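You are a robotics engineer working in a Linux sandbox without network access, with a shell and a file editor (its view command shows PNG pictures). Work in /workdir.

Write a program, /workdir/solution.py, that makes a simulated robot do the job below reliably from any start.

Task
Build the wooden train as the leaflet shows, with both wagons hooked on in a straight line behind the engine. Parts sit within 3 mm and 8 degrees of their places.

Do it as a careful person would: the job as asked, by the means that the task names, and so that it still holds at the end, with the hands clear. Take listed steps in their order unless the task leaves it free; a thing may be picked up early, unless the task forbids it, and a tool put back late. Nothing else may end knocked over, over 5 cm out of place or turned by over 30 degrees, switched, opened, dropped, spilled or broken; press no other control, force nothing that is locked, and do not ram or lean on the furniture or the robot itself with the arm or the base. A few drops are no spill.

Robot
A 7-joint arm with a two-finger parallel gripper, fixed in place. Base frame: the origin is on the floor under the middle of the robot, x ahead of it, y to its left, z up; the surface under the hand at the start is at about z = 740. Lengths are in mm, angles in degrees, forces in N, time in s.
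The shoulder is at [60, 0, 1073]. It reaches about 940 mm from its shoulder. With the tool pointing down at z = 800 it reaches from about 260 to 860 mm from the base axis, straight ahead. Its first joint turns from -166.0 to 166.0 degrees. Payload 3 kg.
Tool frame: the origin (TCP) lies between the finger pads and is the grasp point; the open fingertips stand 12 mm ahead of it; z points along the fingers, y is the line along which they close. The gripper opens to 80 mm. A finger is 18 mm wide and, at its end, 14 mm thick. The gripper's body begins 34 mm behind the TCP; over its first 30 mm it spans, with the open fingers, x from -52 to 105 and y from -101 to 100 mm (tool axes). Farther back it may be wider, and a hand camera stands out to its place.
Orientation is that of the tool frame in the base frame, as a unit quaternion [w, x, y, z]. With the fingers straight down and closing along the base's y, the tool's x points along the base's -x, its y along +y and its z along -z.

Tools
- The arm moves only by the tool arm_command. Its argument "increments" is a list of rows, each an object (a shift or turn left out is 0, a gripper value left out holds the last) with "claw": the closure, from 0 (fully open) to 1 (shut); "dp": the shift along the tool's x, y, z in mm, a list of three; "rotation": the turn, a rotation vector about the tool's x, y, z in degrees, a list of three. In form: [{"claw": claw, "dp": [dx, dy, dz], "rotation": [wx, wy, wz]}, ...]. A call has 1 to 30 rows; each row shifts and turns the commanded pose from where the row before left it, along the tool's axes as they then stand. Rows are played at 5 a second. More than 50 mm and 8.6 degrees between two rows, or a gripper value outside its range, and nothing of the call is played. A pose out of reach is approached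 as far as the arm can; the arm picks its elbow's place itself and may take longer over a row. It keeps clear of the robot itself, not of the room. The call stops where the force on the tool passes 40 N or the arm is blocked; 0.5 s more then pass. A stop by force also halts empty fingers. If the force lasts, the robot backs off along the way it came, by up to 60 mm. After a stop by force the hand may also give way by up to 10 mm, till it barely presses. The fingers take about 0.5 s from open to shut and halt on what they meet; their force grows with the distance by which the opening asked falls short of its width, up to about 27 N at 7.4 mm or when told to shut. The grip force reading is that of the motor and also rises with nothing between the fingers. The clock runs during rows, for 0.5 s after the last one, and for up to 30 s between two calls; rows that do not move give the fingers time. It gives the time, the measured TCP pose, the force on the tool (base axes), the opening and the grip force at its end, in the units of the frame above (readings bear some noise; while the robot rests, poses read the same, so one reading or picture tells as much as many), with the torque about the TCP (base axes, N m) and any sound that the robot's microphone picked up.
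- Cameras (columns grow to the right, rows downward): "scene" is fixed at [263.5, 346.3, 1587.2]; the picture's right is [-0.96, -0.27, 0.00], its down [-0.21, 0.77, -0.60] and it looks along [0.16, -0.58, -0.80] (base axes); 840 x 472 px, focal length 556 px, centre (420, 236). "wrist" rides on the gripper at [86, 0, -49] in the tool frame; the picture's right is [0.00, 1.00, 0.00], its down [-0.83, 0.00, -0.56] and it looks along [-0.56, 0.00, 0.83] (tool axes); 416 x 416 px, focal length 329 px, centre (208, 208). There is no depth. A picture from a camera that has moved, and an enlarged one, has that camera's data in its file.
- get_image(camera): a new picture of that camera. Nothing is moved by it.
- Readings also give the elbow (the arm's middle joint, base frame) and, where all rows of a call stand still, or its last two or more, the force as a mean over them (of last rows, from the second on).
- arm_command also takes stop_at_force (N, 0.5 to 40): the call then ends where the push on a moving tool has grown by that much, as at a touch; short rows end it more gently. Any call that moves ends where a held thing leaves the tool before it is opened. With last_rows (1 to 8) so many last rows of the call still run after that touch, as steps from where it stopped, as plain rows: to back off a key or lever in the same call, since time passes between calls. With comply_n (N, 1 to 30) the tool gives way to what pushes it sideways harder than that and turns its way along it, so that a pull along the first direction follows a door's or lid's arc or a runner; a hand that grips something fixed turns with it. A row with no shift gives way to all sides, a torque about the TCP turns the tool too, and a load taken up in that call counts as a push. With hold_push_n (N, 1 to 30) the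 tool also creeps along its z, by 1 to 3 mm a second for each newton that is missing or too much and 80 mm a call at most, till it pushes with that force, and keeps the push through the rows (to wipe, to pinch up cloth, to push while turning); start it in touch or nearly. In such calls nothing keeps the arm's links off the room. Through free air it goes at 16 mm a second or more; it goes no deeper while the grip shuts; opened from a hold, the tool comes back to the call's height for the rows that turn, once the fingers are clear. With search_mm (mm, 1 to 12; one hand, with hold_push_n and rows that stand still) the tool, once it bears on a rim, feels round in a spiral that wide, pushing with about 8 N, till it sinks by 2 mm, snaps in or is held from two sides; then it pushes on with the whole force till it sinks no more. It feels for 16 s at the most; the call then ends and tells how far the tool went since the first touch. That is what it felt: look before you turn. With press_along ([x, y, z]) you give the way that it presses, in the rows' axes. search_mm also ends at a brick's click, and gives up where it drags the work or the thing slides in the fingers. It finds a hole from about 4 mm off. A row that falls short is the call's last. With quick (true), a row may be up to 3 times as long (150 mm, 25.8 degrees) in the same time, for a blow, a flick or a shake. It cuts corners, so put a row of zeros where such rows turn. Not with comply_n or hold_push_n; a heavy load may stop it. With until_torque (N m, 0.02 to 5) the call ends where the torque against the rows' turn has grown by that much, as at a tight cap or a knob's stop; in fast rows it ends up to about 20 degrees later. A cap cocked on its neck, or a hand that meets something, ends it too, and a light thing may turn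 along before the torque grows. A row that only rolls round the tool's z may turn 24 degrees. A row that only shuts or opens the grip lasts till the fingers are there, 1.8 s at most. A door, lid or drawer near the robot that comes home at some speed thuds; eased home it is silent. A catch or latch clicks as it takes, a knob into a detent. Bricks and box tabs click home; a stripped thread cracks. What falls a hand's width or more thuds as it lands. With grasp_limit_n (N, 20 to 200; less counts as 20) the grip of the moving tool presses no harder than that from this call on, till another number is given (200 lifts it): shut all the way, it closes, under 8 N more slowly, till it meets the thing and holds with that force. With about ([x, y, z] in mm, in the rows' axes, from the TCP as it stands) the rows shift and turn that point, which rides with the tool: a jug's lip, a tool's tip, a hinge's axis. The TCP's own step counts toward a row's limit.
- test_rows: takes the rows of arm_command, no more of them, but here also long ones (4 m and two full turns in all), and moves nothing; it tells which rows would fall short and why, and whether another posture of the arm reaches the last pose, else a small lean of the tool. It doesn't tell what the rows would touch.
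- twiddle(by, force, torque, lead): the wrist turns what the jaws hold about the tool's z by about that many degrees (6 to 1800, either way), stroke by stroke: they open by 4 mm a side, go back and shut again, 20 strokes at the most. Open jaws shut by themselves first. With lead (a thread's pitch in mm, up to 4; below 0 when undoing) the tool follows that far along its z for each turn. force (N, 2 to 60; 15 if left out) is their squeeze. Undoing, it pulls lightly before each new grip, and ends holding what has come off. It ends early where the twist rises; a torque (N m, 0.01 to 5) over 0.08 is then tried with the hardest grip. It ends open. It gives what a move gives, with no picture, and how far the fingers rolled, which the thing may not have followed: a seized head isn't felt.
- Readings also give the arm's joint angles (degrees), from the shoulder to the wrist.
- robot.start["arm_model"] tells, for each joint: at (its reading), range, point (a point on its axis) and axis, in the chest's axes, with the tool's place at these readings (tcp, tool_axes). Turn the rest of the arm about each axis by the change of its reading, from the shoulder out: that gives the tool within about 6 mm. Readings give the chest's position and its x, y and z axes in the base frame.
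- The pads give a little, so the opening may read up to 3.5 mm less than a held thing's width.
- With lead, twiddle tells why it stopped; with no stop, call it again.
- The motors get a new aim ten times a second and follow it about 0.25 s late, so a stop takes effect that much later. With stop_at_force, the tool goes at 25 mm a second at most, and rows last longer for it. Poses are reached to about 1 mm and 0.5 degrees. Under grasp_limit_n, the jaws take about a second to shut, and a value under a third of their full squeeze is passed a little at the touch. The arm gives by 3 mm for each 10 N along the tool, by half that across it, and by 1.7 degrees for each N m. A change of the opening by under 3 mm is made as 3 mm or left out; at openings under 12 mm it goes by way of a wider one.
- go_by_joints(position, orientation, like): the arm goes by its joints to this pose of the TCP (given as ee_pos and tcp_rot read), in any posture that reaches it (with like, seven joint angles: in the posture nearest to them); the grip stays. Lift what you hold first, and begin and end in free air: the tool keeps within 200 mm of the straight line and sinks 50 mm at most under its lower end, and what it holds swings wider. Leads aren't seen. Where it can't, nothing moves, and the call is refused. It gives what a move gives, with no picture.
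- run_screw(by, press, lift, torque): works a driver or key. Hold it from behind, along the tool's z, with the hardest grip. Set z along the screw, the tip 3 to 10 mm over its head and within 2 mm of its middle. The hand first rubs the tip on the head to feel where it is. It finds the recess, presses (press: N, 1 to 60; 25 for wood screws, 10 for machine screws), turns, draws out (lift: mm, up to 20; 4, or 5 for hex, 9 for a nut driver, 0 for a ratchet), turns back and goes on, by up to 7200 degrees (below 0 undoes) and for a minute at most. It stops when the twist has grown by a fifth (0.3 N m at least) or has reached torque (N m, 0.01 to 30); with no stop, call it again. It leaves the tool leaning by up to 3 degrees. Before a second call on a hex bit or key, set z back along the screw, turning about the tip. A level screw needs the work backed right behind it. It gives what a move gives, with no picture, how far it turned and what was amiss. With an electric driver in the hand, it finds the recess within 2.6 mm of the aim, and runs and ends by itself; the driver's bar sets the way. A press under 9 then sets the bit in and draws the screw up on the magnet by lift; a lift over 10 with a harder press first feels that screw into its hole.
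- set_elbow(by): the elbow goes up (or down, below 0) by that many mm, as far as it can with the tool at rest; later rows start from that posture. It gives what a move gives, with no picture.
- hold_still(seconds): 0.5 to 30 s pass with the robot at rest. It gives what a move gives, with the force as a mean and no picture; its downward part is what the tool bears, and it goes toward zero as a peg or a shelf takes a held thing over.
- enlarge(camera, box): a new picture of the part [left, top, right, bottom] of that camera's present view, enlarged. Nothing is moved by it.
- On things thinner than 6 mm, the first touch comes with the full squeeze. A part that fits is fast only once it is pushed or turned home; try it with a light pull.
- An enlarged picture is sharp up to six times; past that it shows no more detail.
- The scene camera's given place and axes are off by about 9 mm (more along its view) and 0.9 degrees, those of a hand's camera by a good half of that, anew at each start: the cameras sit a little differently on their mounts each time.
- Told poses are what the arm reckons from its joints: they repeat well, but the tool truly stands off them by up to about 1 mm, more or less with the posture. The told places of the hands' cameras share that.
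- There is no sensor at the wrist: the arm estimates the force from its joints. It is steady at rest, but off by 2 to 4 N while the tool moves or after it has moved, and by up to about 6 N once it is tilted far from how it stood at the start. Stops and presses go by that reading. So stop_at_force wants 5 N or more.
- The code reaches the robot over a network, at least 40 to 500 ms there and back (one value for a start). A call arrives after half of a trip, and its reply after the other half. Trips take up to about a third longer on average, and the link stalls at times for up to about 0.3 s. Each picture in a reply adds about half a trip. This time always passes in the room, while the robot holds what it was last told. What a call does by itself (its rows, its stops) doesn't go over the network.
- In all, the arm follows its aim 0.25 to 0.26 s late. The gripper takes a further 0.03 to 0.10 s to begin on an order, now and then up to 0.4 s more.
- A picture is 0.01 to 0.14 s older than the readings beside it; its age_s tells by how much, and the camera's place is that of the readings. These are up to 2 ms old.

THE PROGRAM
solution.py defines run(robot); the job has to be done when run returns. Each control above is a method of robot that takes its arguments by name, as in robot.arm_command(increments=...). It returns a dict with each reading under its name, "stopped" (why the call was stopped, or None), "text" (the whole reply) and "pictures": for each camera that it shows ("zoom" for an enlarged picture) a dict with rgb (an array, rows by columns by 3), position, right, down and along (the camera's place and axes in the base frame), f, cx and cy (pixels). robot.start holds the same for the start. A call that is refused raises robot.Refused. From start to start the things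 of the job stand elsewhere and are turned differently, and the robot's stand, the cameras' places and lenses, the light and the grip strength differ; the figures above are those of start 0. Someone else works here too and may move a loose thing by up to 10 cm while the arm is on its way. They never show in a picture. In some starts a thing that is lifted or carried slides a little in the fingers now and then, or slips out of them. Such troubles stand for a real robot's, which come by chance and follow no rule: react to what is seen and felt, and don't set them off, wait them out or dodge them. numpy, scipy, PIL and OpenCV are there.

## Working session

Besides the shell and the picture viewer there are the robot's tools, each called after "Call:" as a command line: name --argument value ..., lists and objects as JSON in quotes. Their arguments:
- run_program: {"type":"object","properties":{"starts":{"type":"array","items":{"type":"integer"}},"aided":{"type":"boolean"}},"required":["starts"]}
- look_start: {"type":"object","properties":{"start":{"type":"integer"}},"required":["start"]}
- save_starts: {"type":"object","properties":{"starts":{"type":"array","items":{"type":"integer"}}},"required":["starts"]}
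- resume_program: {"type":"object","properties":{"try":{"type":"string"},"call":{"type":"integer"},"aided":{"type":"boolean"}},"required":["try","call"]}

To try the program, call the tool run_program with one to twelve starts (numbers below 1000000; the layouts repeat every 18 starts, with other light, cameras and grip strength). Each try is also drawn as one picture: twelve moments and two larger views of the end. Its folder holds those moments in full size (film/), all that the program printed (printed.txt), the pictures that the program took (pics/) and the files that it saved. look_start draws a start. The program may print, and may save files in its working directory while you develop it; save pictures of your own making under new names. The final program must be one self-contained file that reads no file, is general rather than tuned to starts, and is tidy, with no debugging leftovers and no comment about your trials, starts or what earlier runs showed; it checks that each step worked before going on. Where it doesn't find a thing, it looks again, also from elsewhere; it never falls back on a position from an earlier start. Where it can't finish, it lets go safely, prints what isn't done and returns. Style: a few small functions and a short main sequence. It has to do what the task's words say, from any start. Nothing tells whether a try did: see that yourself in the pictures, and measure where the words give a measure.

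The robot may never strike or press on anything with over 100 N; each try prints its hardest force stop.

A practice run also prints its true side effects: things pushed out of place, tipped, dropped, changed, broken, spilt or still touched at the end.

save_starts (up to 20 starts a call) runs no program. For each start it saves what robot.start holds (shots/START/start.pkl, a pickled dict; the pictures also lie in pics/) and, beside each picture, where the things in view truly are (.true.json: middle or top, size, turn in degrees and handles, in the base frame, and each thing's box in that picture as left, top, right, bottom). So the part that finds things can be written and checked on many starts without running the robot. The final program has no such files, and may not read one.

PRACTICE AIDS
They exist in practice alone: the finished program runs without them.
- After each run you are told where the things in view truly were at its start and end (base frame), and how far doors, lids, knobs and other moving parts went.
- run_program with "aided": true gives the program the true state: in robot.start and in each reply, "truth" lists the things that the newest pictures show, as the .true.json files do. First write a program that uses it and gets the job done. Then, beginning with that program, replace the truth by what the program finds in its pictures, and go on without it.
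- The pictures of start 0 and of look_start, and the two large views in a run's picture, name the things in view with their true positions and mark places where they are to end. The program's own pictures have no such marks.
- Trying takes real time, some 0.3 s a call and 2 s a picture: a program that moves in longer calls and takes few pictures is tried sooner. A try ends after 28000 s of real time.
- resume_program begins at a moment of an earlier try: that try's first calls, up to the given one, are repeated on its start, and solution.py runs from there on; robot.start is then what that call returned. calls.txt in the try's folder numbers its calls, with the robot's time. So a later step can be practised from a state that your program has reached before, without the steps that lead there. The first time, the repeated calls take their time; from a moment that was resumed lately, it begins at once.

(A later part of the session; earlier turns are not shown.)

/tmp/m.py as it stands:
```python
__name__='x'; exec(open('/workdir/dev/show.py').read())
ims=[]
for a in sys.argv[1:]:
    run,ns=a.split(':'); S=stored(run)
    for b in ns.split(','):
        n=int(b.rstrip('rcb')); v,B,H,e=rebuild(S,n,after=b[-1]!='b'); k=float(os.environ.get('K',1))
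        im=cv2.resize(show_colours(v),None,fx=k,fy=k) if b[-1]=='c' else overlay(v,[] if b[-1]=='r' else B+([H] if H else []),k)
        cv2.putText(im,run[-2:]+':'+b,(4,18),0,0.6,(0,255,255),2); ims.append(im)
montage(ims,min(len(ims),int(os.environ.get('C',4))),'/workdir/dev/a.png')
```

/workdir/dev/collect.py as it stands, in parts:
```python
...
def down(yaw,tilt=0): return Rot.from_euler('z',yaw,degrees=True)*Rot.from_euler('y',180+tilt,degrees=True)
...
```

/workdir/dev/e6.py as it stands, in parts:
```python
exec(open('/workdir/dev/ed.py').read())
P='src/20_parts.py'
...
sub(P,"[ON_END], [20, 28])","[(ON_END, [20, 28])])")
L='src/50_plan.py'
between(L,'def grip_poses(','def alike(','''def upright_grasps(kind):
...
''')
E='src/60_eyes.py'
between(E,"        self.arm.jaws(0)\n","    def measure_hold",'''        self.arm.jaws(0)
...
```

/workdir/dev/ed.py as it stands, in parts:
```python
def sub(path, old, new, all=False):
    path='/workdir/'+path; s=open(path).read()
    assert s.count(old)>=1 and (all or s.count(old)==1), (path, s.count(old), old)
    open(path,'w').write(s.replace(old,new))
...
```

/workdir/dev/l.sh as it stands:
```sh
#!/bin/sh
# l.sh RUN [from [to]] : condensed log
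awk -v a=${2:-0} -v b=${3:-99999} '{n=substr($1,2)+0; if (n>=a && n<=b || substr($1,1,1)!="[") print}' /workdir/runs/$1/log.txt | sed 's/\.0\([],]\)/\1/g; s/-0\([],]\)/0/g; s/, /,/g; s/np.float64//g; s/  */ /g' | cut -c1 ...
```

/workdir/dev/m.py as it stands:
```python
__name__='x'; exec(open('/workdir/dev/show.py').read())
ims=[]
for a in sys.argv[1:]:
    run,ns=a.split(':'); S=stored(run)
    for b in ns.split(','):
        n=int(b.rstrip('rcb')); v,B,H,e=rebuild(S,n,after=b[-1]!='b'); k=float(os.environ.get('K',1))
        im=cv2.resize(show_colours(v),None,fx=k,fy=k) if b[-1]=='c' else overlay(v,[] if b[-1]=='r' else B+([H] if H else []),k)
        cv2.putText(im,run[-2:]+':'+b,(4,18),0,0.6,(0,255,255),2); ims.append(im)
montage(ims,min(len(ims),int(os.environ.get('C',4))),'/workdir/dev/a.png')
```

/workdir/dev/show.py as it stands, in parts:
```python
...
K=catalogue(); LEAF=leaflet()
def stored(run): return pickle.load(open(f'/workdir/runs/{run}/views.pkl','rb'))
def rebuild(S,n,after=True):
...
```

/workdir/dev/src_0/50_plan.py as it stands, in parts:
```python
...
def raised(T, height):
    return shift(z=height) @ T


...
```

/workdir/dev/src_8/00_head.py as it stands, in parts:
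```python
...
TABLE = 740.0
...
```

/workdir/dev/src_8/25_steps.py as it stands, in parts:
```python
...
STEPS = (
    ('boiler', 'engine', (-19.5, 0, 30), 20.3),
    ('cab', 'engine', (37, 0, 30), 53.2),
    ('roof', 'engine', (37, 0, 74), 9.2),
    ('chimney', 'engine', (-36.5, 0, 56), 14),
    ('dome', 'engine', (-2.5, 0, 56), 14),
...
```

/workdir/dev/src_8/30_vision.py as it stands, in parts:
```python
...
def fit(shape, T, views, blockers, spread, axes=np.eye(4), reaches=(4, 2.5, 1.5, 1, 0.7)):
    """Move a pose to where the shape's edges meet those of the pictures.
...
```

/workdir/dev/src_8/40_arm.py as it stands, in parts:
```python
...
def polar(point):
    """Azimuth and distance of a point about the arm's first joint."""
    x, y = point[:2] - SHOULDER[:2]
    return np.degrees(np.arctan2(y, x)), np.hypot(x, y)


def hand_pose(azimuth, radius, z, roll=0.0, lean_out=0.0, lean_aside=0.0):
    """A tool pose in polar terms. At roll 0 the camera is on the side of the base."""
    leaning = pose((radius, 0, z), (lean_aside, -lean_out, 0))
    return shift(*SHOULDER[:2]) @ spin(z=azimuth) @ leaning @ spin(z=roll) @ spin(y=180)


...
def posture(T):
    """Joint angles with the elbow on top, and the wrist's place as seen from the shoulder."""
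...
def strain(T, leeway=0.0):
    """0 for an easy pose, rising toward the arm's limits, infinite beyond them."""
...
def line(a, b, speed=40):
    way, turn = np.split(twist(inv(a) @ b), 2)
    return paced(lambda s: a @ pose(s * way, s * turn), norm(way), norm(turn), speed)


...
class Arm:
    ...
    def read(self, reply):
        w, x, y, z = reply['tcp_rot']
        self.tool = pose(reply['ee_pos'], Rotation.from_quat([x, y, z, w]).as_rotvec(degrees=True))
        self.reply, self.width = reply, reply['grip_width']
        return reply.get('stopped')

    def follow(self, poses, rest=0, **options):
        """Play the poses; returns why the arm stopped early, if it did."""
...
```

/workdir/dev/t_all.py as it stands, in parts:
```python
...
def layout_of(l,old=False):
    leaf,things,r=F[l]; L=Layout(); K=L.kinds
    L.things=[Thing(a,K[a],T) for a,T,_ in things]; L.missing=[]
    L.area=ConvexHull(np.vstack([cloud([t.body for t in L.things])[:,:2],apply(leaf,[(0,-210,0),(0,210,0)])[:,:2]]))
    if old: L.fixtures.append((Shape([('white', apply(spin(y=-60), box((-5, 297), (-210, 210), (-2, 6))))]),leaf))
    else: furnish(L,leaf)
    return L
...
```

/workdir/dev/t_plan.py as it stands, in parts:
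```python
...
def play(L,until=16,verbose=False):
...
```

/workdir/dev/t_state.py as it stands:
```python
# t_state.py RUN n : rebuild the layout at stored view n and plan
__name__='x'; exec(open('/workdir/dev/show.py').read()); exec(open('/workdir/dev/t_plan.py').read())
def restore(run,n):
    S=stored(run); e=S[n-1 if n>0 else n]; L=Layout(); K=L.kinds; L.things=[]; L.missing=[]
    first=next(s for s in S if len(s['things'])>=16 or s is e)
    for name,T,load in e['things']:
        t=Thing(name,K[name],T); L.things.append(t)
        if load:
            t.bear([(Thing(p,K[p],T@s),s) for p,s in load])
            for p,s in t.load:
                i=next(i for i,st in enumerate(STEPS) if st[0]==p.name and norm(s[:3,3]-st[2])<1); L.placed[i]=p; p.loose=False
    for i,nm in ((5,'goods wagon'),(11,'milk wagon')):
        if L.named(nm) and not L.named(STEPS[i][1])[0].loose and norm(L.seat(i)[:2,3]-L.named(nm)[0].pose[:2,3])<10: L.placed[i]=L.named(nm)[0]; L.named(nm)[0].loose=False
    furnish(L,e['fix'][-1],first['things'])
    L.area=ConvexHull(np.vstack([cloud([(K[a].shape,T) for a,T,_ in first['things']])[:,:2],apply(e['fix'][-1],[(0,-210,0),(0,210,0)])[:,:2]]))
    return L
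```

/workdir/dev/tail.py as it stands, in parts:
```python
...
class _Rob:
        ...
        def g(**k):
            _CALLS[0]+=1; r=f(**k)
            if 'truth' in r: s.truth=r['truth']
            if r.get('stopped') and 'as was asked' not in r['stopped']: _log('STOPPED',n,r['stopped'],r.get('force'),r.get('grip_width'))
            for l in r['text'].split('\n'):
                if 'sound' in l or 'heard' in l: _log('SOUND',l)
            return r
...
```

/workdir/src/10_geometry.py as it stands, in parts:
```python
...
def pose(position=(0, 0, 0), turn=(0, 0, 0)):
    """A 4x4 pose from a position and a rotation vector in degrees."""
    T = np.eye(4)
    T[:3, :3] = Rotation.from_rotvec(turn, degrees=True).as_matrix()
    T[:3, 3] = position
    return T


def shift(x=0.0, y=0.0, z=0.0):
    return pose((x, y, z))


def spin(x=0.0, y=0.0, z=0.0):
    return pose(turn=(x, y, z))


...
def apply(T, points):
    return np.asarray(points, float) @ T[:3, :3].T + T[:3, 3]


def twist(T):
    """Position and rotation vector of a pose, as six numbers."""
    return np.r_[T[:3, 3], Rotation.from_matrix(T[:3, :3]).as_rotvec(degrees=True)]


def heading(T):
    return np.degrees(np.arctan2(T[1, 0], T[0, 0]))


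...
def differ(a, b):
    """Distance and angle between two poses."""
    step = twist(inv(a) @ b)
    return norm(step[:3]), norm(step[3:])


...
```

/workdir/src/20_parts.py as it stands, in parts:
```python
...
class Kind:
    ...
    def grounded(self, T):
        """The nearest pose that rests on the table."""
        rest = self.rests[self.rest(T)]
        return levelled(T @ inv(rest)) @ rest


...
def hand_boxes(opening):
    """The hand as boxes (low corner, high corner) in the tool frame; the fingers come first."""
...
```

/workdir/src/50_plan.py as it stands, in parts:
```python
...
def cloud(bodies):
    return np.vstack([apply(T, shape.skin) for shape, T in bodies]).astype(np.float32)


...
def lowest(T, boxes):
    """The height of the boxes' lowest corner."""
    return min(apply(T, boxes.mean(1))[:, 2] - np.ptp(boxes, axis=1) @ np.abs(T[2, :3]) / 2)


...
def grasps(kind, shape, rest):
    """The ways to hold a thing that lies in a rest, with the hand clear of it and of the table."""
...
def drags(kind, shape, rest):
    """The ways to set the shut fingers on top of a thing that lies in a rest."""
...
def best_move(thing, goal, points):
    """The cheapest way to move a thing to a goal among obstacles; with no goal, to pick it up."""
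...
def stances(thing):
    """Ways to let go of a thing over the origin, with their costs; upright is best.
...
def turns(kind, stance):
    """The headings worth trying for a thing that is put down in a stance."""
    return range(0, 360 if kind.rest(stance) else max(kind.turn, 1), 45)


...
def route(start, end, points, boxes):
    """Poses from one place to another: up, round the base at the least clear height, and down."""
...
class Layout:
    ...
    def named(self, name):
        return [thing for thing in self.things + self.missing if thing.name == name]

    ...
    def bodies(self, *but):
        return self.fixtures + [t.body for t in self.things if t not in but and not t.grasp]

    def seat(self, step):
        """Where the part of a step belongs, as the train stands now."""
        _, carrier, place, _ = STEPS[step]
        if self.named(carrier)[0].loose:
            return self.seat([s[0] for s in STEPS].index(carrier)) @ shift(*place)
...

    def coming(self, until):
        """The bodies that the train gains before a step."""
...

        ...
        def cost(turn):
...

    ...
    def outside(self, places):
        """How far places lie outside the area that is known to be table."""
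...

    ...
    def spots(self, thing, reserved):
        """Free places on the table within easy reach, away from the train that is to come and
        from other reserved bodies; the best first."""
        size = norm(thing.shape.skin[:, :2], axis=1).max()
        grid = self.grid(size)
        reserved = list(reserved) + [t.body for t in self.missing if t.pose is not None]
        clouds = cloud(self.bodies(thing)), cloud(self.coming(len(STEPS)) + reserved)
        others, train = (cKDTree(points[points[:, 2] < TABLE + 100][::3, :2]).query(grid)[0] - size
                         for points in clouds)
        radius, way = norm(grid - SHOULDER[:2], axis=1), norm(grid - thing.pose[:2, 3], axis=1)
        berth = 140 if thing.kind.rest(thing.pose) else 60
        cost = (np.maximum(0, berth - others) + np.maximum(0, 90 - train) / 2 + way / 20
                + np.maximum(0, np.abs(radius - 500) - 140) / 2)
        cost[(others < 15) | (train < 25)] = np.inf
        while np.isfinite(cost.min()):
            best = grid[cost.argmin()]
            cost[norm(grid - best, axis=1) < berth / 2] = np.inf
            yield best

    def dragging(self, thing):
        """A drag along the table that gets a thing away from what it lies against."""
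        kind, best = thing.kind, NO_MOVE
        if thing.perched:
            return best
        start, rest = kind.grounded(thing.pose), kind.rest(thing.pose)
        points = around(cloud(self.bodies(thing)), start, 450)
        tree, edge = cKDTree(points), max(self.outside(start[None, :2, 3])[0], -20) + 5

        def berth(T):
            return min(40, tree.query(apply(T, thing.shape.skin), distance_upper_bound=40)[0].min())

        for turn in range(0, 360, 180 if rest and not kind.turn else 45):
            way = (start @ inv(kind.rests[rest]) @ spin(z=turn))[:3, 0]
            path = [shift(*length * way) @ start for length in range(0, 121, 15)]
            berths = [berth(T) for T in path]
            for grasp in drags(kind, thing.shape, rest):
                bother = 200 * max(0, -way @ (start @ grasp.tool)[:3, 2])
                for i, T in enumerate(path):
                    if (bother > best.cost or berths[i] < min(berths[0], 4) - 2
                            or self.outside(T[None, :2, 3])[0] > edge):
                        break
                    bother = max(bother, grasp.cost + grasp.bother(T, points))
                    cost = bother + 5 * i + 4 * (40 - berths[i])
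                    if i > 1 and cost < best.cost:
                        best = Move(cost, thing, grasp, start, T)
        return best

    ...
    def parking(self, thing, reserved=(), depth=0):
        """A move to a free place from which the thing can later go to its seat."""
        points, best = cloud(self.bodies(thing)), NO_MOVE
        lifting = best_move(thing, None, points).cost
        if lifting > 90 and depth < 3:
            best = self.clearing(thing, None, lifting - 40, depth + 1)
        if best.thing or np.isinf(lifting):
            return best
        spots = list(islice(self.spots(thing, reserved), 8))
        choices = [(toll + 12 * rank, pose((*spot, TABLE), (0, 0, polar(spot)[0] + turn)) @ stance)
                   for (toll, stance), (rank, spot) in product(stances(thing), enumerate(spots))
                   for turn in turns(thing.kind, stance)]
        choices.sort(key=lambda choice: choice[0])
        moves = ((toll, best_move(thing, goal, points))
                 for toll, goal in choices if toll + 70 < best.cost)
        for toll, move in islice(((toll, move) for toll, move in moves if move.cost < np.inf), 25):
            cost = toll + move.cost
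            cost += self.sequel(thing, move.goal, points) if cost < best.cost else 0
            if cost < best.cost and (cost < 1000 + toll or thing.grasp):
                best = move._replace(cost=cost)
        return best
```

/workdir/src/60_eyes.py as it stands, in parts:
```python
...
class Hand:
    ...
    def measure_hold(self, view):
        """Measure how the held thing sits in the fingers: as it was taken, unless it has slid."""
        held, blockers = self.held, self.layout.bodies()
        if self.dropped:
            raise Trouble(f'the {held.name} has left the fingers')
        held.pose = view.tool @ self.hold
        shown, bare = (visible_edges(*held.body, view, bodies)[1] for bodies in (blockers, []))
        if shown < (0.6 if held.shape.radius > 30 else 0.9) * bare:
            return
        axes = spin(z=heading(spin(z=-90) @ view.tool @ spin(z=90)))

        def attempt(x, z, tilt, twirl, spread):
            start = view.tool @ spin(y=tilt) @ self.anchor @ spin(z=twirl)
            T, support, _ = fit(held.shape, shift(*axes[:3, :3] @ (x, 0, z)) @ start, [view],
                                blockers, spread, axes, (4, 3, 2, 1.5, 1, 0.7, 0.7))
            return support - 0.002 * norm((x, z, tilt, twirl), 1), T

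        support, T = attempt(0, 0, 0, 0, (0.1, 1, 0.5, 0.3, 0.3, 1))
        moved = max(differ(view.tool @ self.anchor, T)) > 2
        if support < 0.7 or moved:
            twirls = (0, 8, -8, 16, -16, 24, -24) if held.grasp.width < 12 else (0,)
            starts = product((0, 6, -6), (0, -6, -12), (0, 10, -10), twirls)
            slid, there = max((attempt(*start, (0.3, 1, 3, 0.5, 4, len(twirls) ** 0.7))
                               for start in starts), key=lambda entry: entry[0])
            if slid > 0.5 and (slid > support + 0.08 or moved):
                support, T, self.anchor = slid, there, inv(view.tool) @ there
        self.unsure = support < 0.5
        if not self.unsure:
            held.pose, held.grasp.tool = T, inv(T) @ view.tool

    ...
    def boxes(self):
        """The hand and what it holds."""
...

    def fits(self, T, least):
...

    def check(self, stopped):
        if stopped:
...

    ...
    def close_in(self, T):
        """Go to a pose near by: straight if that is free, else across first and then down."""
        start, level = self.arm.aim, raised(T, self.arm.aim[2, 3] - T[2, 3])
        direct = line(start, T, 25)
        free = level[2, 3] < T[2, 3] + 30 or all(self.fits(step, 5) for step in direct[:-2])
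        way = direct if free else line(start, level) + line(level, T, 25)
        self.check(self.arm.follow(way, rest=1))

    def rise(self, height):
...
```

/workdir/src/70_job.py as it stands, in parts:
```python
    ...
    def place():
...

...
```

```bash
cd /workdir; cp -r src dev/src_9; cat > /tmp/e1.py <<'E'
exec(open('/workdir/dev/ed.py').read())
sub('src/60_eyes.py','''        """Go to a pose near by: straight if that is free, else across first and then down."""
        start, level = self.arm.aim, raised(T, self.arm.aim[2, 3] - T[2, 3])
        direct = line(start, T, 25)
        free = level[2, 3] < T[2, 3] + 30 or all(self.fits(step, 5) for step in direct[:-2])
        way = direct if free else line(start, level) + line(level, T, 25)
        self.check(self.arm.follow(way, rest=1))
''','''        """Go to a pose near by: straight if that is free, else over what is in the way."""
        start = self.arm.aim
        way = line(start, T, 25)
        if differ(start, T)[0] > 30 and not all(self.fits(step, 5) for step in way[:-2]):
            way = route(start, T, cloud(self.layout.bodies()), self.boxes())
        self.check(self.arm.follow(way, rest=1))
''')
sub('src/50_plan.py','''        size = norm(thing.shape.skin[:, :2], axis=1).max()
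        grid = self.grid(size)
        reserved = list(reserved) + [t.body for t in self.missing if t.pose is not None]
        clouds = cloud(self.bodies(thing)), cloud(self.coming(len(STEPS)) + reserved)
''','''        size = norm(thing.shape.skin[:, :2], axis=1).max()
        slack = 50 * (thing.kind.turn == 360)
        grid = self.grid(size - slack)
        clouds = cloud(self.bodies(thing)), cloud(reserved)
''')
sub('src/50_plan.py','''        """Free places on the table within easy reach, away from the train that is to come and
        from other reserved bodies; the best first."""
''','''        """Free places on the table within easy reach, away from the reserved bodies; the best
        first. A wagon, which is long, may fit into one of them only lengthwise."""
''')
sub('src/50_plan.py','''        cost[(others < 15) | (train < 25)] = np.inf
''','''        cost[(others < 15 - slack) | (train < 25 - slack)] = np.inf
''')
sub('src/50_plan.py','''    def dragging(self, thing):
''','''    def places(self, thing, reserved):
        """Poses in which a thing can be put down clear of everything, and of the train that is to
        come, with their costs; the best first."""
        lost = [t.body for t in self.missing if t.pose is not None]
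        reserved = self.coming(len(STEPS)) + list(reserved) + lost
        tree = cKDTree(cloud(self.bodies(thing) + reserved))

        def vacant(spot):
            for toll, stance in stances(thing):
                for turn in turns(thing.kind, stance):
                    T = pose((*spot, TABLE), (0, 0, polar(spot)[0] + turn)) @ stance
                    skin = apply(T, thing.shape.skin[::4])
                    if (self.outside(skin[:, :2]).max() < 10
                            and tree.query(skin, distance_upper_bound=12)[0].min() > 12):
                        yield toll, T

        spots = filter(None, (list(vacant(spot)) for spot in self.spots(thing, reserved)))
        return sorted(((toll + 12 * rank, T) for rank, poses in enumerate(islice(spots, 8))
                       for toll, T in poses), key=lambda place: place[0])

    def dragging(self, thing):
''')
sub('src/50_plan.py','''        spots = list(islice(self.spots(thing, reserved), 8))
        choices = [(toll + 12 * rank, pose((*spot, TABLE), (0, 0, polar(spot)[0] + turn)) @ stance)
                   for (toll, stance), (rank, spot) in product(stances(thing), enumerate(spots))
                   for turn in turns(thing.kind, stance)]
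        choices.sort(key=lambda choice: choice[0])
        moves = ((toll, best_move(thing, goal, points))
                 for toll, goal in choices if toll + 70 < best.cost)
''','''        moves = ((toll, best_move(thing, goal, points))
                 for toll, goal in self.places(thing, reserved) if toll + 70 < best.cost)
''')
E
python3 /tmp/e1.py; cat dev/load.py; cat dev/t_all.py; grep -n "TILTS" src/*.py; nproc
```

```text
import glob,pickle,json,time,sys,os
for f in sorted(glob.glob('/workdir/src/*.py')): exec(compile(open(f).read(),f,'exec'))
NAMES={'toy engine':'engine','red boiler block':'boiler','black chimney':'chimney','yellow steam dome':'dome','yellow cab block':'cab','black cab roof':'roof','goods wagon':'goods wagon','orange long block':'orange block','white round block':'white ring','teal long block':'teal block','yellow round block':'yellow ring','green plank':'plank','milk wagon':'milk wagon','toy milk churn':'churn','orange tail lamp':'lamp'}
def true_pose(t): return pose((*t['centre'][:2],740),(0,0,t['yaw']))@shift({'toy engine':-14.5}.get(t['name'],0))
def overlay(view,bodies,k=1,blockers=True):
    im=cv2.resize(view.image[...,::-1].astype('u1'),None,fx=k,fy=k,interpolation=cv2.INTER_CUBIC)
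    for i,(sh,T) in enumerate(bodies):
        ch,_=visible_edges(sh,T,view,[b for j,b in enumerate(bodies) if j!=i and blockers])
        for p in view.project(apply(T,sh.edge[ch])): cv2.circle(im,tuple(((p+0.5)*k*16-8).astype(int)),10,(255,0,255),-1,cv2.LINE_AA,4)
    return im
def montage(ims,cols,name):
    ims=list(ims)+[np.zeros_like(ims[0])]*(-len(ims)%cols)
    cv2.imwrite(name,np.vstack([np.hstack(ims[i:i+cols]) for i in range(0,len(ims),cols)]))
PAL=np.array([(128,128,128),(0,0,255),(0,128,255),(100,170,220),(0,255,255),(0,200,0),(200,200,0),(255,0,0),(255,255,255),(0,0,0)],'f4')
def show_colours(v):
    c=v.colours.copy(); c[3]*=0.9; c[0]*=0.9
    k=c.argmax(0); m=c.max(0)[...,None]
    return (PAL[k]*m+(1-m)*np.array([160,60,160])).astype('u1')
def survey_data(n): return pickle.load(open(f'/workdir/runs/008_start{n}/data.pkl','rb'))
def draw_layout(L,extra=(),S=0.6,tools=()):
    c=L.area.points.mean(0); im=np.full((600,700,3),170,'u1')
    px=lambda p:np.c_[350-(p[:,1]-c[1])*S,300-(p[:,0]-c[0])*S].round().astype('i4')
    cv2.polylines(im,[px(L.area.points[L.area.vertices])],True,(0,0,0),1)
    for sh,T in L.bodies():
        for col,cs in sorted(zip(sh.colours,sh.corners),key=lambda x:x[1][:,2].max()): cv2.fillConvexPoly(im,cv2.convexHull(px(apply(T,cs))),PAL[COLOURS.index(col)].tolist())
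    for sh,T in extra:
        for cs in sh.corners: cv2.polylines(im,[cv2.convexHull(px(apply(T,cs)))],True,(255,0,255),1)
    for T,bx in tools:
        for b in bx[:8]: cv2.polylines(im,[cv2.convexHull(px(apply(T,box(*b.T))))],True,(0,80,0),1)
    return im
# t_all.py old|new layouts... : play the planner through on the layouts as found
__name__='x'; exec(open('/workdir/dev/t_state.py').read())
F=pickle.load(open('dev/layouts.pkl','rb'))
def layout_of(l,old=False):
    leaf,things,r=F[l]; L=Layout(); K=L.kinds
    L.things=[Thing(a,K[a],T) for a,T,_ in things]; L.missing=[]
    L.area=ConvexHull(np.vstack([cloud([t.body for t in L.things])[:,:2],apply(leaf,[(0,-210,0),(0,210,0)])[:,:2]]))
    if old: L.fixtures.append((Shape([('white', apply(spin(y=-60), box((-5, 297), (-210, 210), (-2, 6))))]),leaf))
    else: furnish(L,leaf)
    return L
if len(sys.argv)>2:
  for l in map(int,sys.argv[2:]):
    t0=time.time(); L=layout_of(l,sys.argv[1]=='old'); out=play(L)
    print(l,sys.argv[1],len(L.placed),' | '.join(out),f'{time.time()-t0:.0f}s',flush=True)
src/20_parts.py:143:TILTS = (0, 12, -12, 24, -24, 35, -35, 45, -45, 53)
src/50_plan.py:99:    for (point, azimuths, width, cost), tilt in product(kind.grips, TILTS):
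2
```

```bash
cd /workdir; W=190 dev/l.sh 088_start102 | grep -v "travel\|find\|inspected" | sed -n 14,62p
```

```text
[47 t102] locate engine v[22] [-0.2,0.1,-0.3,0,0,-0.1] sup/ov [(0.88,0.93)] sh 0.72
[48 t104] close [-1.1,0.5,66.9,-0.2,-0.5,-0.1] err [-0.6,0.8,-0.2,0,-0.2,0]
[49 t104] hold v23 [0,0,0,0,0 0 SLID [0.4,0.2,-6.1,-0.1,-0.1,0.4] sup 0.99/0.22 n 28 sh 0.84 w 42.6
[49 t104] locate engine v[22,23] [0.2,0.1,0.3,0.1,0 0.1] sup/ov [(0.84,0.93),(0.82,0.93)] sh 0.71
[50 t107] close [0.4,0 -6.1,0 0.2,0] err [-1,0.5,-0.3,0.1,-0.4,0
[51 t107] hold v24 [0,0 0 -0.1,0,0] sup 0.99/0.99 n 1 sh 0.88 w 42.6
[51 t107] locate engine v[22,24] [0,0 -0.1,0 0,0 sup/ov [(0.85,0.93),(0.82,0.93)] sh 0.72
[52 t111] descend 30.3 TOUCH 4.4 fix [0,0,0.1,-0.1,0 0.1] err [-1,0.1,-4.3,0.1,-0.5,-0.1] F [-1.1,0.2,-0.2]
[53 t111] hold v25 [-0.1,0,0.1,0,0.2,0] sup 0.94/0.94 n 1 sh 0.68 w 42.6
[53 t111] lowered True boiler [0.4,-0.6,0.3,0 -0.1,0]
[54 t112] jaws 57.0 57.6 0.1
[55 t114] move [0.1,0,-75.3,0,0,0 err [-0.7,0.9,-0.2,0.1,-0.5,-0.1] F [0.6,0.8,-0.8] 
[56 t114] locate engine v[26] [-2,0.2,-0.9,-0.1,0.1,-0.4] sup/ov [(0.73,0.92),(0.72,0.92)] sh 0.90
[56 t114] load 26 boiler 0.96
[56 t114] parking cab 58 [142.7,484.4,740,0,0,80.3]
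[56 t114] MOVE 1 cab PARK cost 58 grip [0,0,36] 36 p13 a0 from [71,837,776,20,23,8] to [80,491,776,90,0,24]
[57 t117] jaws 49.0 49.6 0.0
[60 t121] locate cab v[27] [2.4,-0.9,0.4,0.1,0 0.1] sup/ov [(0.95,0.9)] sh 1.00
[60 t121] strangers [[555,1121,750],[69,1177,750],[404,1813,750],[263,1395,750],[-30,2761,750],[24,2930,750],[-13946,153355,1690]]
[61 t123] close [23.1,-2.4,49.5,0 -0.1,-0.1] err [-0.1,0 0.1,0 -0.2,0
[62 t123] locate cab v[27,28] [-0.2,0.6,-0.4,0,0 -0.3] sup/ov [(0.92,0.85)] sh 1.00
[63 t126] descend 32.0 fix [-0.4,0.2,0.6,0.1,0 0.2] err [0.2,0.1,-0.1,0,-0.1,0.2] F [3.6,-0.1,1.5]
[64 t128] jaws 0 35.8 32.1
[65 t128] STOPPED arm_command stopped in row 5: the held thing left the tool; the commanded pose is now the measured one [1.2,-0.1,-0.8] 0.0
[65 t130] move [-18.3,0 -41.1,0 0,0] err [-0.4,0.1,0.7,0.2,-0.2,0.1] F [1.2,-0.1,-0.8] 
[65 t130] TROUBLE the arm stopped: stopped in row 5: the held thing left the tool; the commanded pose is now the measured one v28 [0.92] [0.85]
[66 t132] move [-34.5,-0.1,-77,0 0,0] err [0.1,0.1,0.1,0.2,-0.2,0.1] F [-0.2,2.2,-0.4] 
[67 t133] jaws 49.0 49.0 0.1
[67 t133] LOST cab
[68 t134] jaws 80 80.0 0.0
[79 t158] parking cab 48 [142.7,484.4,740,0,0,170.3]
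[79 t158] MOVE 1 cab PARK cost 48 grip [0,0,28] 36 p13 a0 from [71,839,768,19,23,8] to [80,491,768,180,-24,0]
[80 t162] jaws 49.0 49.0 0.1
[82 t165] locate cab v[34] [0.1,-0.9,0.7,0.1,0 0.2] sup/ov [(0.9,0.91)] sh 1.00
[83 t167] close [23,-0.1,49.2,-0.1,-0.1,-0.2] err [-0.9,0.4,-0.2,0 0 0.2]
[84 t167] locate cab v[34,35] [-0.3,1,-0.9,0.1,0,-0.1] sup/ov [(0.86,0.85)] sh 1.00
[85 t171] descend 40.0 fix [-0.6,0.3,1.2,0,-0.1,0.1] err [-0.6,0.2,-0.3,-0.1,0.1,0.2] F [0.8,-0.6,2.2]
[86 t173] jaws 0 35.8 32.2
[87 t174] move [-18.4,0 -41.1,0 0,0 err [-0.3,0.4,0.3,-0.1,0.1,0.2] F [1,-2.3,0.2] 
[88 t174] hold v36 [-0.1,-0.5,0.2,-1.2,0.1,-0.1] sup 0.78/0.78 n 1 sh 0.96 w 35.8
[89 t174] STOPPED arm_command stopped in row 5: the held thing left the tool; the commanded pose is now the measured one [0,0,0] 0.0
[89 t176] TROUBLE the arm stopped: stopped in row 5: the held thing left the tool; the commanded pose is now the measured one v36 [0.78] [0.85]
[90 t177] move [-3.2,-0.4,-8.1,0,0,0] err [-0.6,0.3,-0.1,0 -0.1,0 F [-0.8,-0.6,0.2] 
[91 t179] jaws 49.0 49.6 0.1
[91 t179] LOST cab
[92 t180] jaws 80 80.0 0.0
[103 t204] locate cab v[41] [-0.1,0 0.3,0 0,0] sup/ov [(1,0.91)] sh 1.00
[103 t204] TROUBLE no way to move the cab v41 [1] [0.91]
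[104 t205] jaws 80 80.0 0.0
```

```bash
cd /workdir; cat > /tmp/t8.py <<'E'
import sys; sys.argv=sys.argv[:1]
exec(open('/workdir/dev/t_state.py').read())
run='088_start102'; S=stored(run)
L=restore(run,42); c=L.named('cab')[0]
print(twist(c.pose).round(),c.kind.rest(c.pose),polar(c.pose[:3,3]),L.outside(c.pose[None,:2,3]))
pts=cloud(L.bodies(c))
print('pick',best_move(c,None,pts).cost)
rest=c.kind.rest(c.pose); start=c.kind.grounded(c.pose)
print('n grasps',len(grasps(c.kind,c.shape,rest)), sorted(round(norm(posture(start@g.tool)[1])) for g in grasps(c.kind,c.shape,rest))[:10])
print('drags',sorted(round(norm(posture(start@g.tool)[1])) for g in drags(c.kind,c.shape,rest))[:10])
print(L.dragging(c).cost)
sp,w=L.fixtures[1]; print('corner',(inv(w)@c.pose)[:3,3].round())
az,r=polar(c.pose[:3,3])
for lean in (24,35,45,53,60):
  print(lean,[(roll,round(norm(posture(T)[1])),round(norm(posture(raised(T,79))[1])),round(lowest(T,hand_boxes(0))-TABLE),round(float(strain(T)),0)) for roll in (0,90,135,180) for T in [hand_pose(az,r-10,740+36+8,roll,lean)]])
E
timeout 300 python3 /tmp/t8.py; K=1 C=3 timeout 200 python3 dev/m.py 088_start102:36,38,41
```

```text
[367. 864. 740.  -0.  -0. 161.] 0 (np.float64(70.45354679385815), np.float64(916.3612699445849)) [50.16026532]
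pick inf
n grasps 272 [730, 730, 730, 730, 730, 730, 730, 731, 732, 732]
drags [753, 753, 763, 763, 764, 764, 788, 788, 793, 793]
inf
corner [-130.  213.    0.]
24 [(0, 754, 744, 29, inf), (90, 754, 744, 27, inf), (135, 754, 744, 26, inf), (180, 754, 744, 29, inf)]
35 [(0, 735, 721, 8, inf), (90, 735, 721, 14, inf), (135, 735, 721, 22, inf), (180, 735, 721, 29, inf)]
45 [(0, 727, 709, -10, inf), (90, 727, 709, -3, inf), (135, 727, 709, 7, inf), (180, 727, 709, 29, inf)]
53 [(0, 727, 705, -24, inf), (90, 727, 705, -16, inf), (135, 727, 705, -5, inf), (180, 727, 705, 28, inf)]
60 [(0, 732, 707, -35, inf), (90, 732, 707, -26, inf), (135, 732, 707, -14, inf), (180, 732, 707, 20, inf)]
```

```bash
cd /workdir; cat > /tmp/t9.py <<'E'
import sys; A=sys.argv[1:]; sys.argv=sys.argv[:1]
exec(open('/workdir/dev/t_all.py').read())
for l in map(int,A):
    t0=time.time(); L=layout_of(l); out=[]
    for step in (5,11):
        out+=play(L,step)
        w=L.named(STEPS[step][0])[0]
        m=best_move(w,L.seat(step),cloud(L.bodies(w)))
        if not m.grasp: out.append('nomove'); continue
        w.grasp=m.grasp; t1=time.time(); p=L.parking(w); w.grasp=None
        out.append(f'[held {w.name} {p.cost:.0f} {time.time()-t1:.0f}s]')
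    out+=play(L)
    print(l,len(L.placed),' | '.join(out),f'{time.time()-t0:.0f}s',flush=True)
E
(timeout 550 python3 /tmp/t9.py 0 1 2 3 4 5 6 7 8 > /tmp/a.txt 2>&1 &  timeout 550 python3 /tmp/t9.py 15 9 10 11 12 13 14 16 17 > /tmp/b.txt 2>&1; wait); cat /tmp/a.txt /tmp/b.txt
```

```text
0 16 roof 27 t12/12 | dome 42 t0/0 | [held goods wagon 11 0s] | PARK teal block 13 t0/0 r0 l0 | goods wagon 38 t12/12 | PARK orange block 60 t0/0 r0 l0 | plank 46 t12/12 | [held milk wagon 7 0s] | PARK lamp 6 t0/0 r0 l0 18s
1 16 cab 21 t12/12 | [held goods wagon 10 0s] | goods wagon 24 t12/12 | plank 36 t0/0 | [held milk wagon 16 0s] | PARK churn 10 t0/0 r0 l0 19s
2 16 boiler 29 t12/12 | [held goods wagon 9 0s] | PARK churn 10 t0/0 r0 l0 | goods wagon 26 t12/12 | PARK orange block 51 t12/12 r0 l0 | nomove | PARK churn 10 t0/0 r0 l0 22s
3 16 PARK engine 0 t0/0 r0 l0 | cab 28 t12/12 | [held goods wagon 8 0s] | PARK white ring 25 t0/0 r0 l0 | PARK orange block 56 t0/0 r0 l0 | [held milk wagon 7 0s] 23s
4 16 dome 35 t0/0 | [held goods wagon 17 0s] | PARK orange block 32 t0/0 r0 l0 | PARK teal block 14 t0/0 r0 l0 | PARK churn 10 t0/0 r0 l0 | white ring 96 t45/45 | plank 36 t12/12 | [held milk wagon 10 0s] 31s
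5 16 cab 43 t24/24 | dome 36 t0/0 | [held goods wagon 9 0s] | PARK white ring 25 t0/0 r0 l0 | PARK orange block 57 t24/24 r0 l0 | teal block 21 t12/12 | plank 34 t12/12 | [held milk wagon 1 0s] | PARK churn 26 t12/12 r0 l0 | churn 53 t45/45 31s
6 16 boiler 64 t24/24 | dome 36 t0/0 | [held goods wagon 8 0s] | PARK yellow ring 4 t0/0 r0 l0 | PARK churn 10 t0/0 r0 l0 | PARK orange block 70 t12/12 r0 l0 | [held milk wagon 7 0s] 21s
7 16 PARK engine 0 t0/0 r0 l0 | PARK chimney 6 t0/0 r0 l0 | dome 41 t0/0 | [held goods wagon 3 0s] | PARK white ring 26 t0/0 r0 l0 | goods wagon 65 t24/24 | [held milk wagon 7 0s] | PARK lamp 6 t0/0 r0 l0 20s
8 16 PARK cab 34 t12/12 r0 l0 | dome 35 t0/0 | [held goods wagon 10 0s] | PARK orange block 67 t12/12 r0 l0 | PARK yellow ring 6 t0/0 r0 l0 | teal block 28 t12/12 | [held milk wagon 44 0s] 20s
15 16 [held goods wagon 12 0s] | PARK churn 10 t0/0 r0 l0 | PARK lamp 7 t0/0 r0 l0 | orange block 54 t0/0 | [held milk wagon 7 0s] 19s
9 16 [held goods wagon 3 0s] | goods wagon 13 t12/12 | [held milk wagon 9 0s] | lamp 35 t24/24 14s
10 16 [held goods wagon 2 0s] | PARK orange block 35 t0/0 r0 l0 | PARK churn 10 t0/0 r0 l0 | goods wagon 26 t12/12 | PARK teal block 35 t0/0 r0 l0 | plank 57 t35/35 | [held milk wagon 7 0s] 16s
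11 16 roof 41 t12/12 | chimney 31 t24/24 | dome 37 t0/0 | [held goods wagon 12 0s] | PARK white ring 25 t0/0 r0 l0 | PARK churn 10 t0/0 r0 l0 | goods wagon 28 t12/12 | PARK orange block 59 t0/0 r0 l0 | plank 41 t12/12 | [held milk wagon 13 0s] 23s
12 16 PARK cab 60 t24/24 r0 l0 | chimney 14 t12/12 | [held goods wagon 2 0s] | goods wagon 12 t12/12 | [held milk wagon 9 0s] 17s
13 16 [held goods wagon 3 0s] | PARK teal block 6 t0/0 r0 l0 | PARK churn 10 t0/0 r0 l0 | goods wagon 28 t12/12 | nomove | PARK lamp 31 t12/12 r0 l0 21s
14 16 PARK dome 60 t24/24 r0 l0 | dome 35 t0/0 | [held goods wagon 5 0s] | PARK lamp 6 t0/0 r0 l0 | PARK orange block 62 t0/0 r0 l0 | teal block 50 t24/24 | [held milk wagon 1 0s] 29s
16 16 [held goods wagon 46 0s] | PARK teal block 7 t0/0 r0 l0 | goods wagon 25 t12/12 | [held milk wagon 11 0s] | PARK churn 10 t0/0 r0 l0 19s
17 16 boiler 25 t12/12 | dome 63 t12/12 | [held goods wagon 14 0s] | PARK orange block 68 t24/24 r0 l0 | goods wagon 68 t24/24 | [held milk wagon 3 0s] | PARK lamp 6 t0/0 r0 l0 21s
```

```bash
cd /workdir; cat > /tmp/t10.py <<'E'
import sys; sys.argv=sys.argv[:1]
exec(open('/workdir/dev/t_state.py').read())
run='088_start105'; S=stored(run)
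for n in (82,85):
    view,B,H,e=rebuild(S,n,False); shape=K['goods wagon'].shape; anchor=e['hold']
    axes = spin(z=heading(spin(z=-90) @ view.tool @ spin(z=90)))
    def attempt(x, z, tilt, twirl, spread):
        start = view.tool @ spin(y=tilt) @ anchor @ spin(z=twirl)
        T, support, _ = fit(shape, shift(*axes[:3, :3] @ (x, 0, z)) @ start, [view],
                            B, spread, axes, (4, 3, 2, 1.5, 1, 0.7, 0.7))
        return round(support,2), (x,z,tilt,twirl), twist(inv(anchor)@inv(view.tool)@T).round().tolist()
    t0=time.time()
    R=[attempt(*s,(0.3,1,3,0.5,4,7**0.7)) for s in product((0,6,-6),(0,-6,-12),(0,10,-10,20,-20,30,-30),(0,8,-8))]
    print(n,time.time()-t0,len(R)); [print('  ',r) for r in sorted(R,reverse=True)[:6]]
E
timeout 300 python3 /tmp/t10.py
```

```text
82 6.601739883422852 189
   (np.float64(0.8), (0, 0, -30, -8), [-26.0, 0.0, 5.0, -1.0, 24.0, -7.0])
   (np.float64(0.79), (0, 0, -20, -8), [-25.0, 0.0, 5.0, -1.0, 23.0, -7.0])
   (np.float64(0.76), (6, -6, -20, -8), [-26.0, 0.0, 3.0, -1.0, 22.0, -7.0])
   (np.float64(0.7), (6, 0, -20, -8), [-26.0, 0.0, 3.0, -0.0, 20.0, -7.0])
   (np.float64(0.55), (-6, 0, -30, -8), [-25.0, 1.0, 9.0, -1.0, 28.0, -7.0])
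   (np.float64(0.54), (0, -6, -30, -8), [-27.0, 0.0, 4.0, -2.0, 25.0, -7.0])
85 5.857361555099487 189
   (np.float64(0.83), (0, 0, -30, -8), [-26.0, 0.0, 5.0, -1.0, 24.0, -8.0])
   (np.float64(0.77), (6, -6, -20, -8), [-26.0, 0.0, 3.0, -1.0, 22.0, -8.0])
   (np.float64(0.66), (6, 0, -20, -8), [-26.0, 0.0, 2.0, -1.0, 20.0, -8.0])
   (np.float64(0.53), (0, 0, -20, -8), [-23.0, 0.0, 3.0, -1.0, 21.0, -8.0])
   (np.float64(0.53), (-6, 0, -30, -8), [-25.0, 0.0, 9.0, -1.0, 29.0, -8.0])
   (np.float64(0.51), (0, -6, -30, -8), [-28.0, 0.0, 4.0, -2.0, 26.0, -8.0])
```

```bash
cd /workdir; cat > /tmp/e2.py <<'E'
exec(open('/workdir/dev/ed.py').read())
sub('src/60_eyes.py','''            starts = product((0, 6, -6), (0, -6, -12), (0, 10, -10), twirls)
''','''            tilts = (0, 10, -10) + (22, -22) * (held.kind.turn == 360)
            starts = product((0, 6, -6), (0, -6, -12), tilts, twirls)
''')
E
python3 /tmp/e2.py; sed -i "s#glob.glob('/workdir/src/\*.py')#glob.glob(os.environ.get('SRC','/workdir/src')+'/*.py')#" dev/load.py
(SRC=/workdir/dev/src_9 timeout 550 python3 dev/t_all.py new $(seq 0 17) > /tmp/a.txt 2>&1 &  timeout 550 python3 dev/t_all.py new $(seq 0 17) > /tmp/b.txt 2>&1; wait); diff <(sed 's/ [0-9]*s$//' /tmp/a.txt) <(sed 's/ [0-9]*s$//' /tmp/b.txt); wc -l /tmp/a.txt /tmp/b.txt; cat dev/build.sh; dev/build.sh
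```

```text
  18 /tmp/a.txt
  18 /tmp/b.txt
  36 total
#!/bin/sh
# dev/build.sh [final]
cd /workdir
if [ "$1" = final ]; then cat src/*.py > solution.py; else cat src/*.py dev/tail.py > solution.py; fi
python3 -m py_compile solution.py
```

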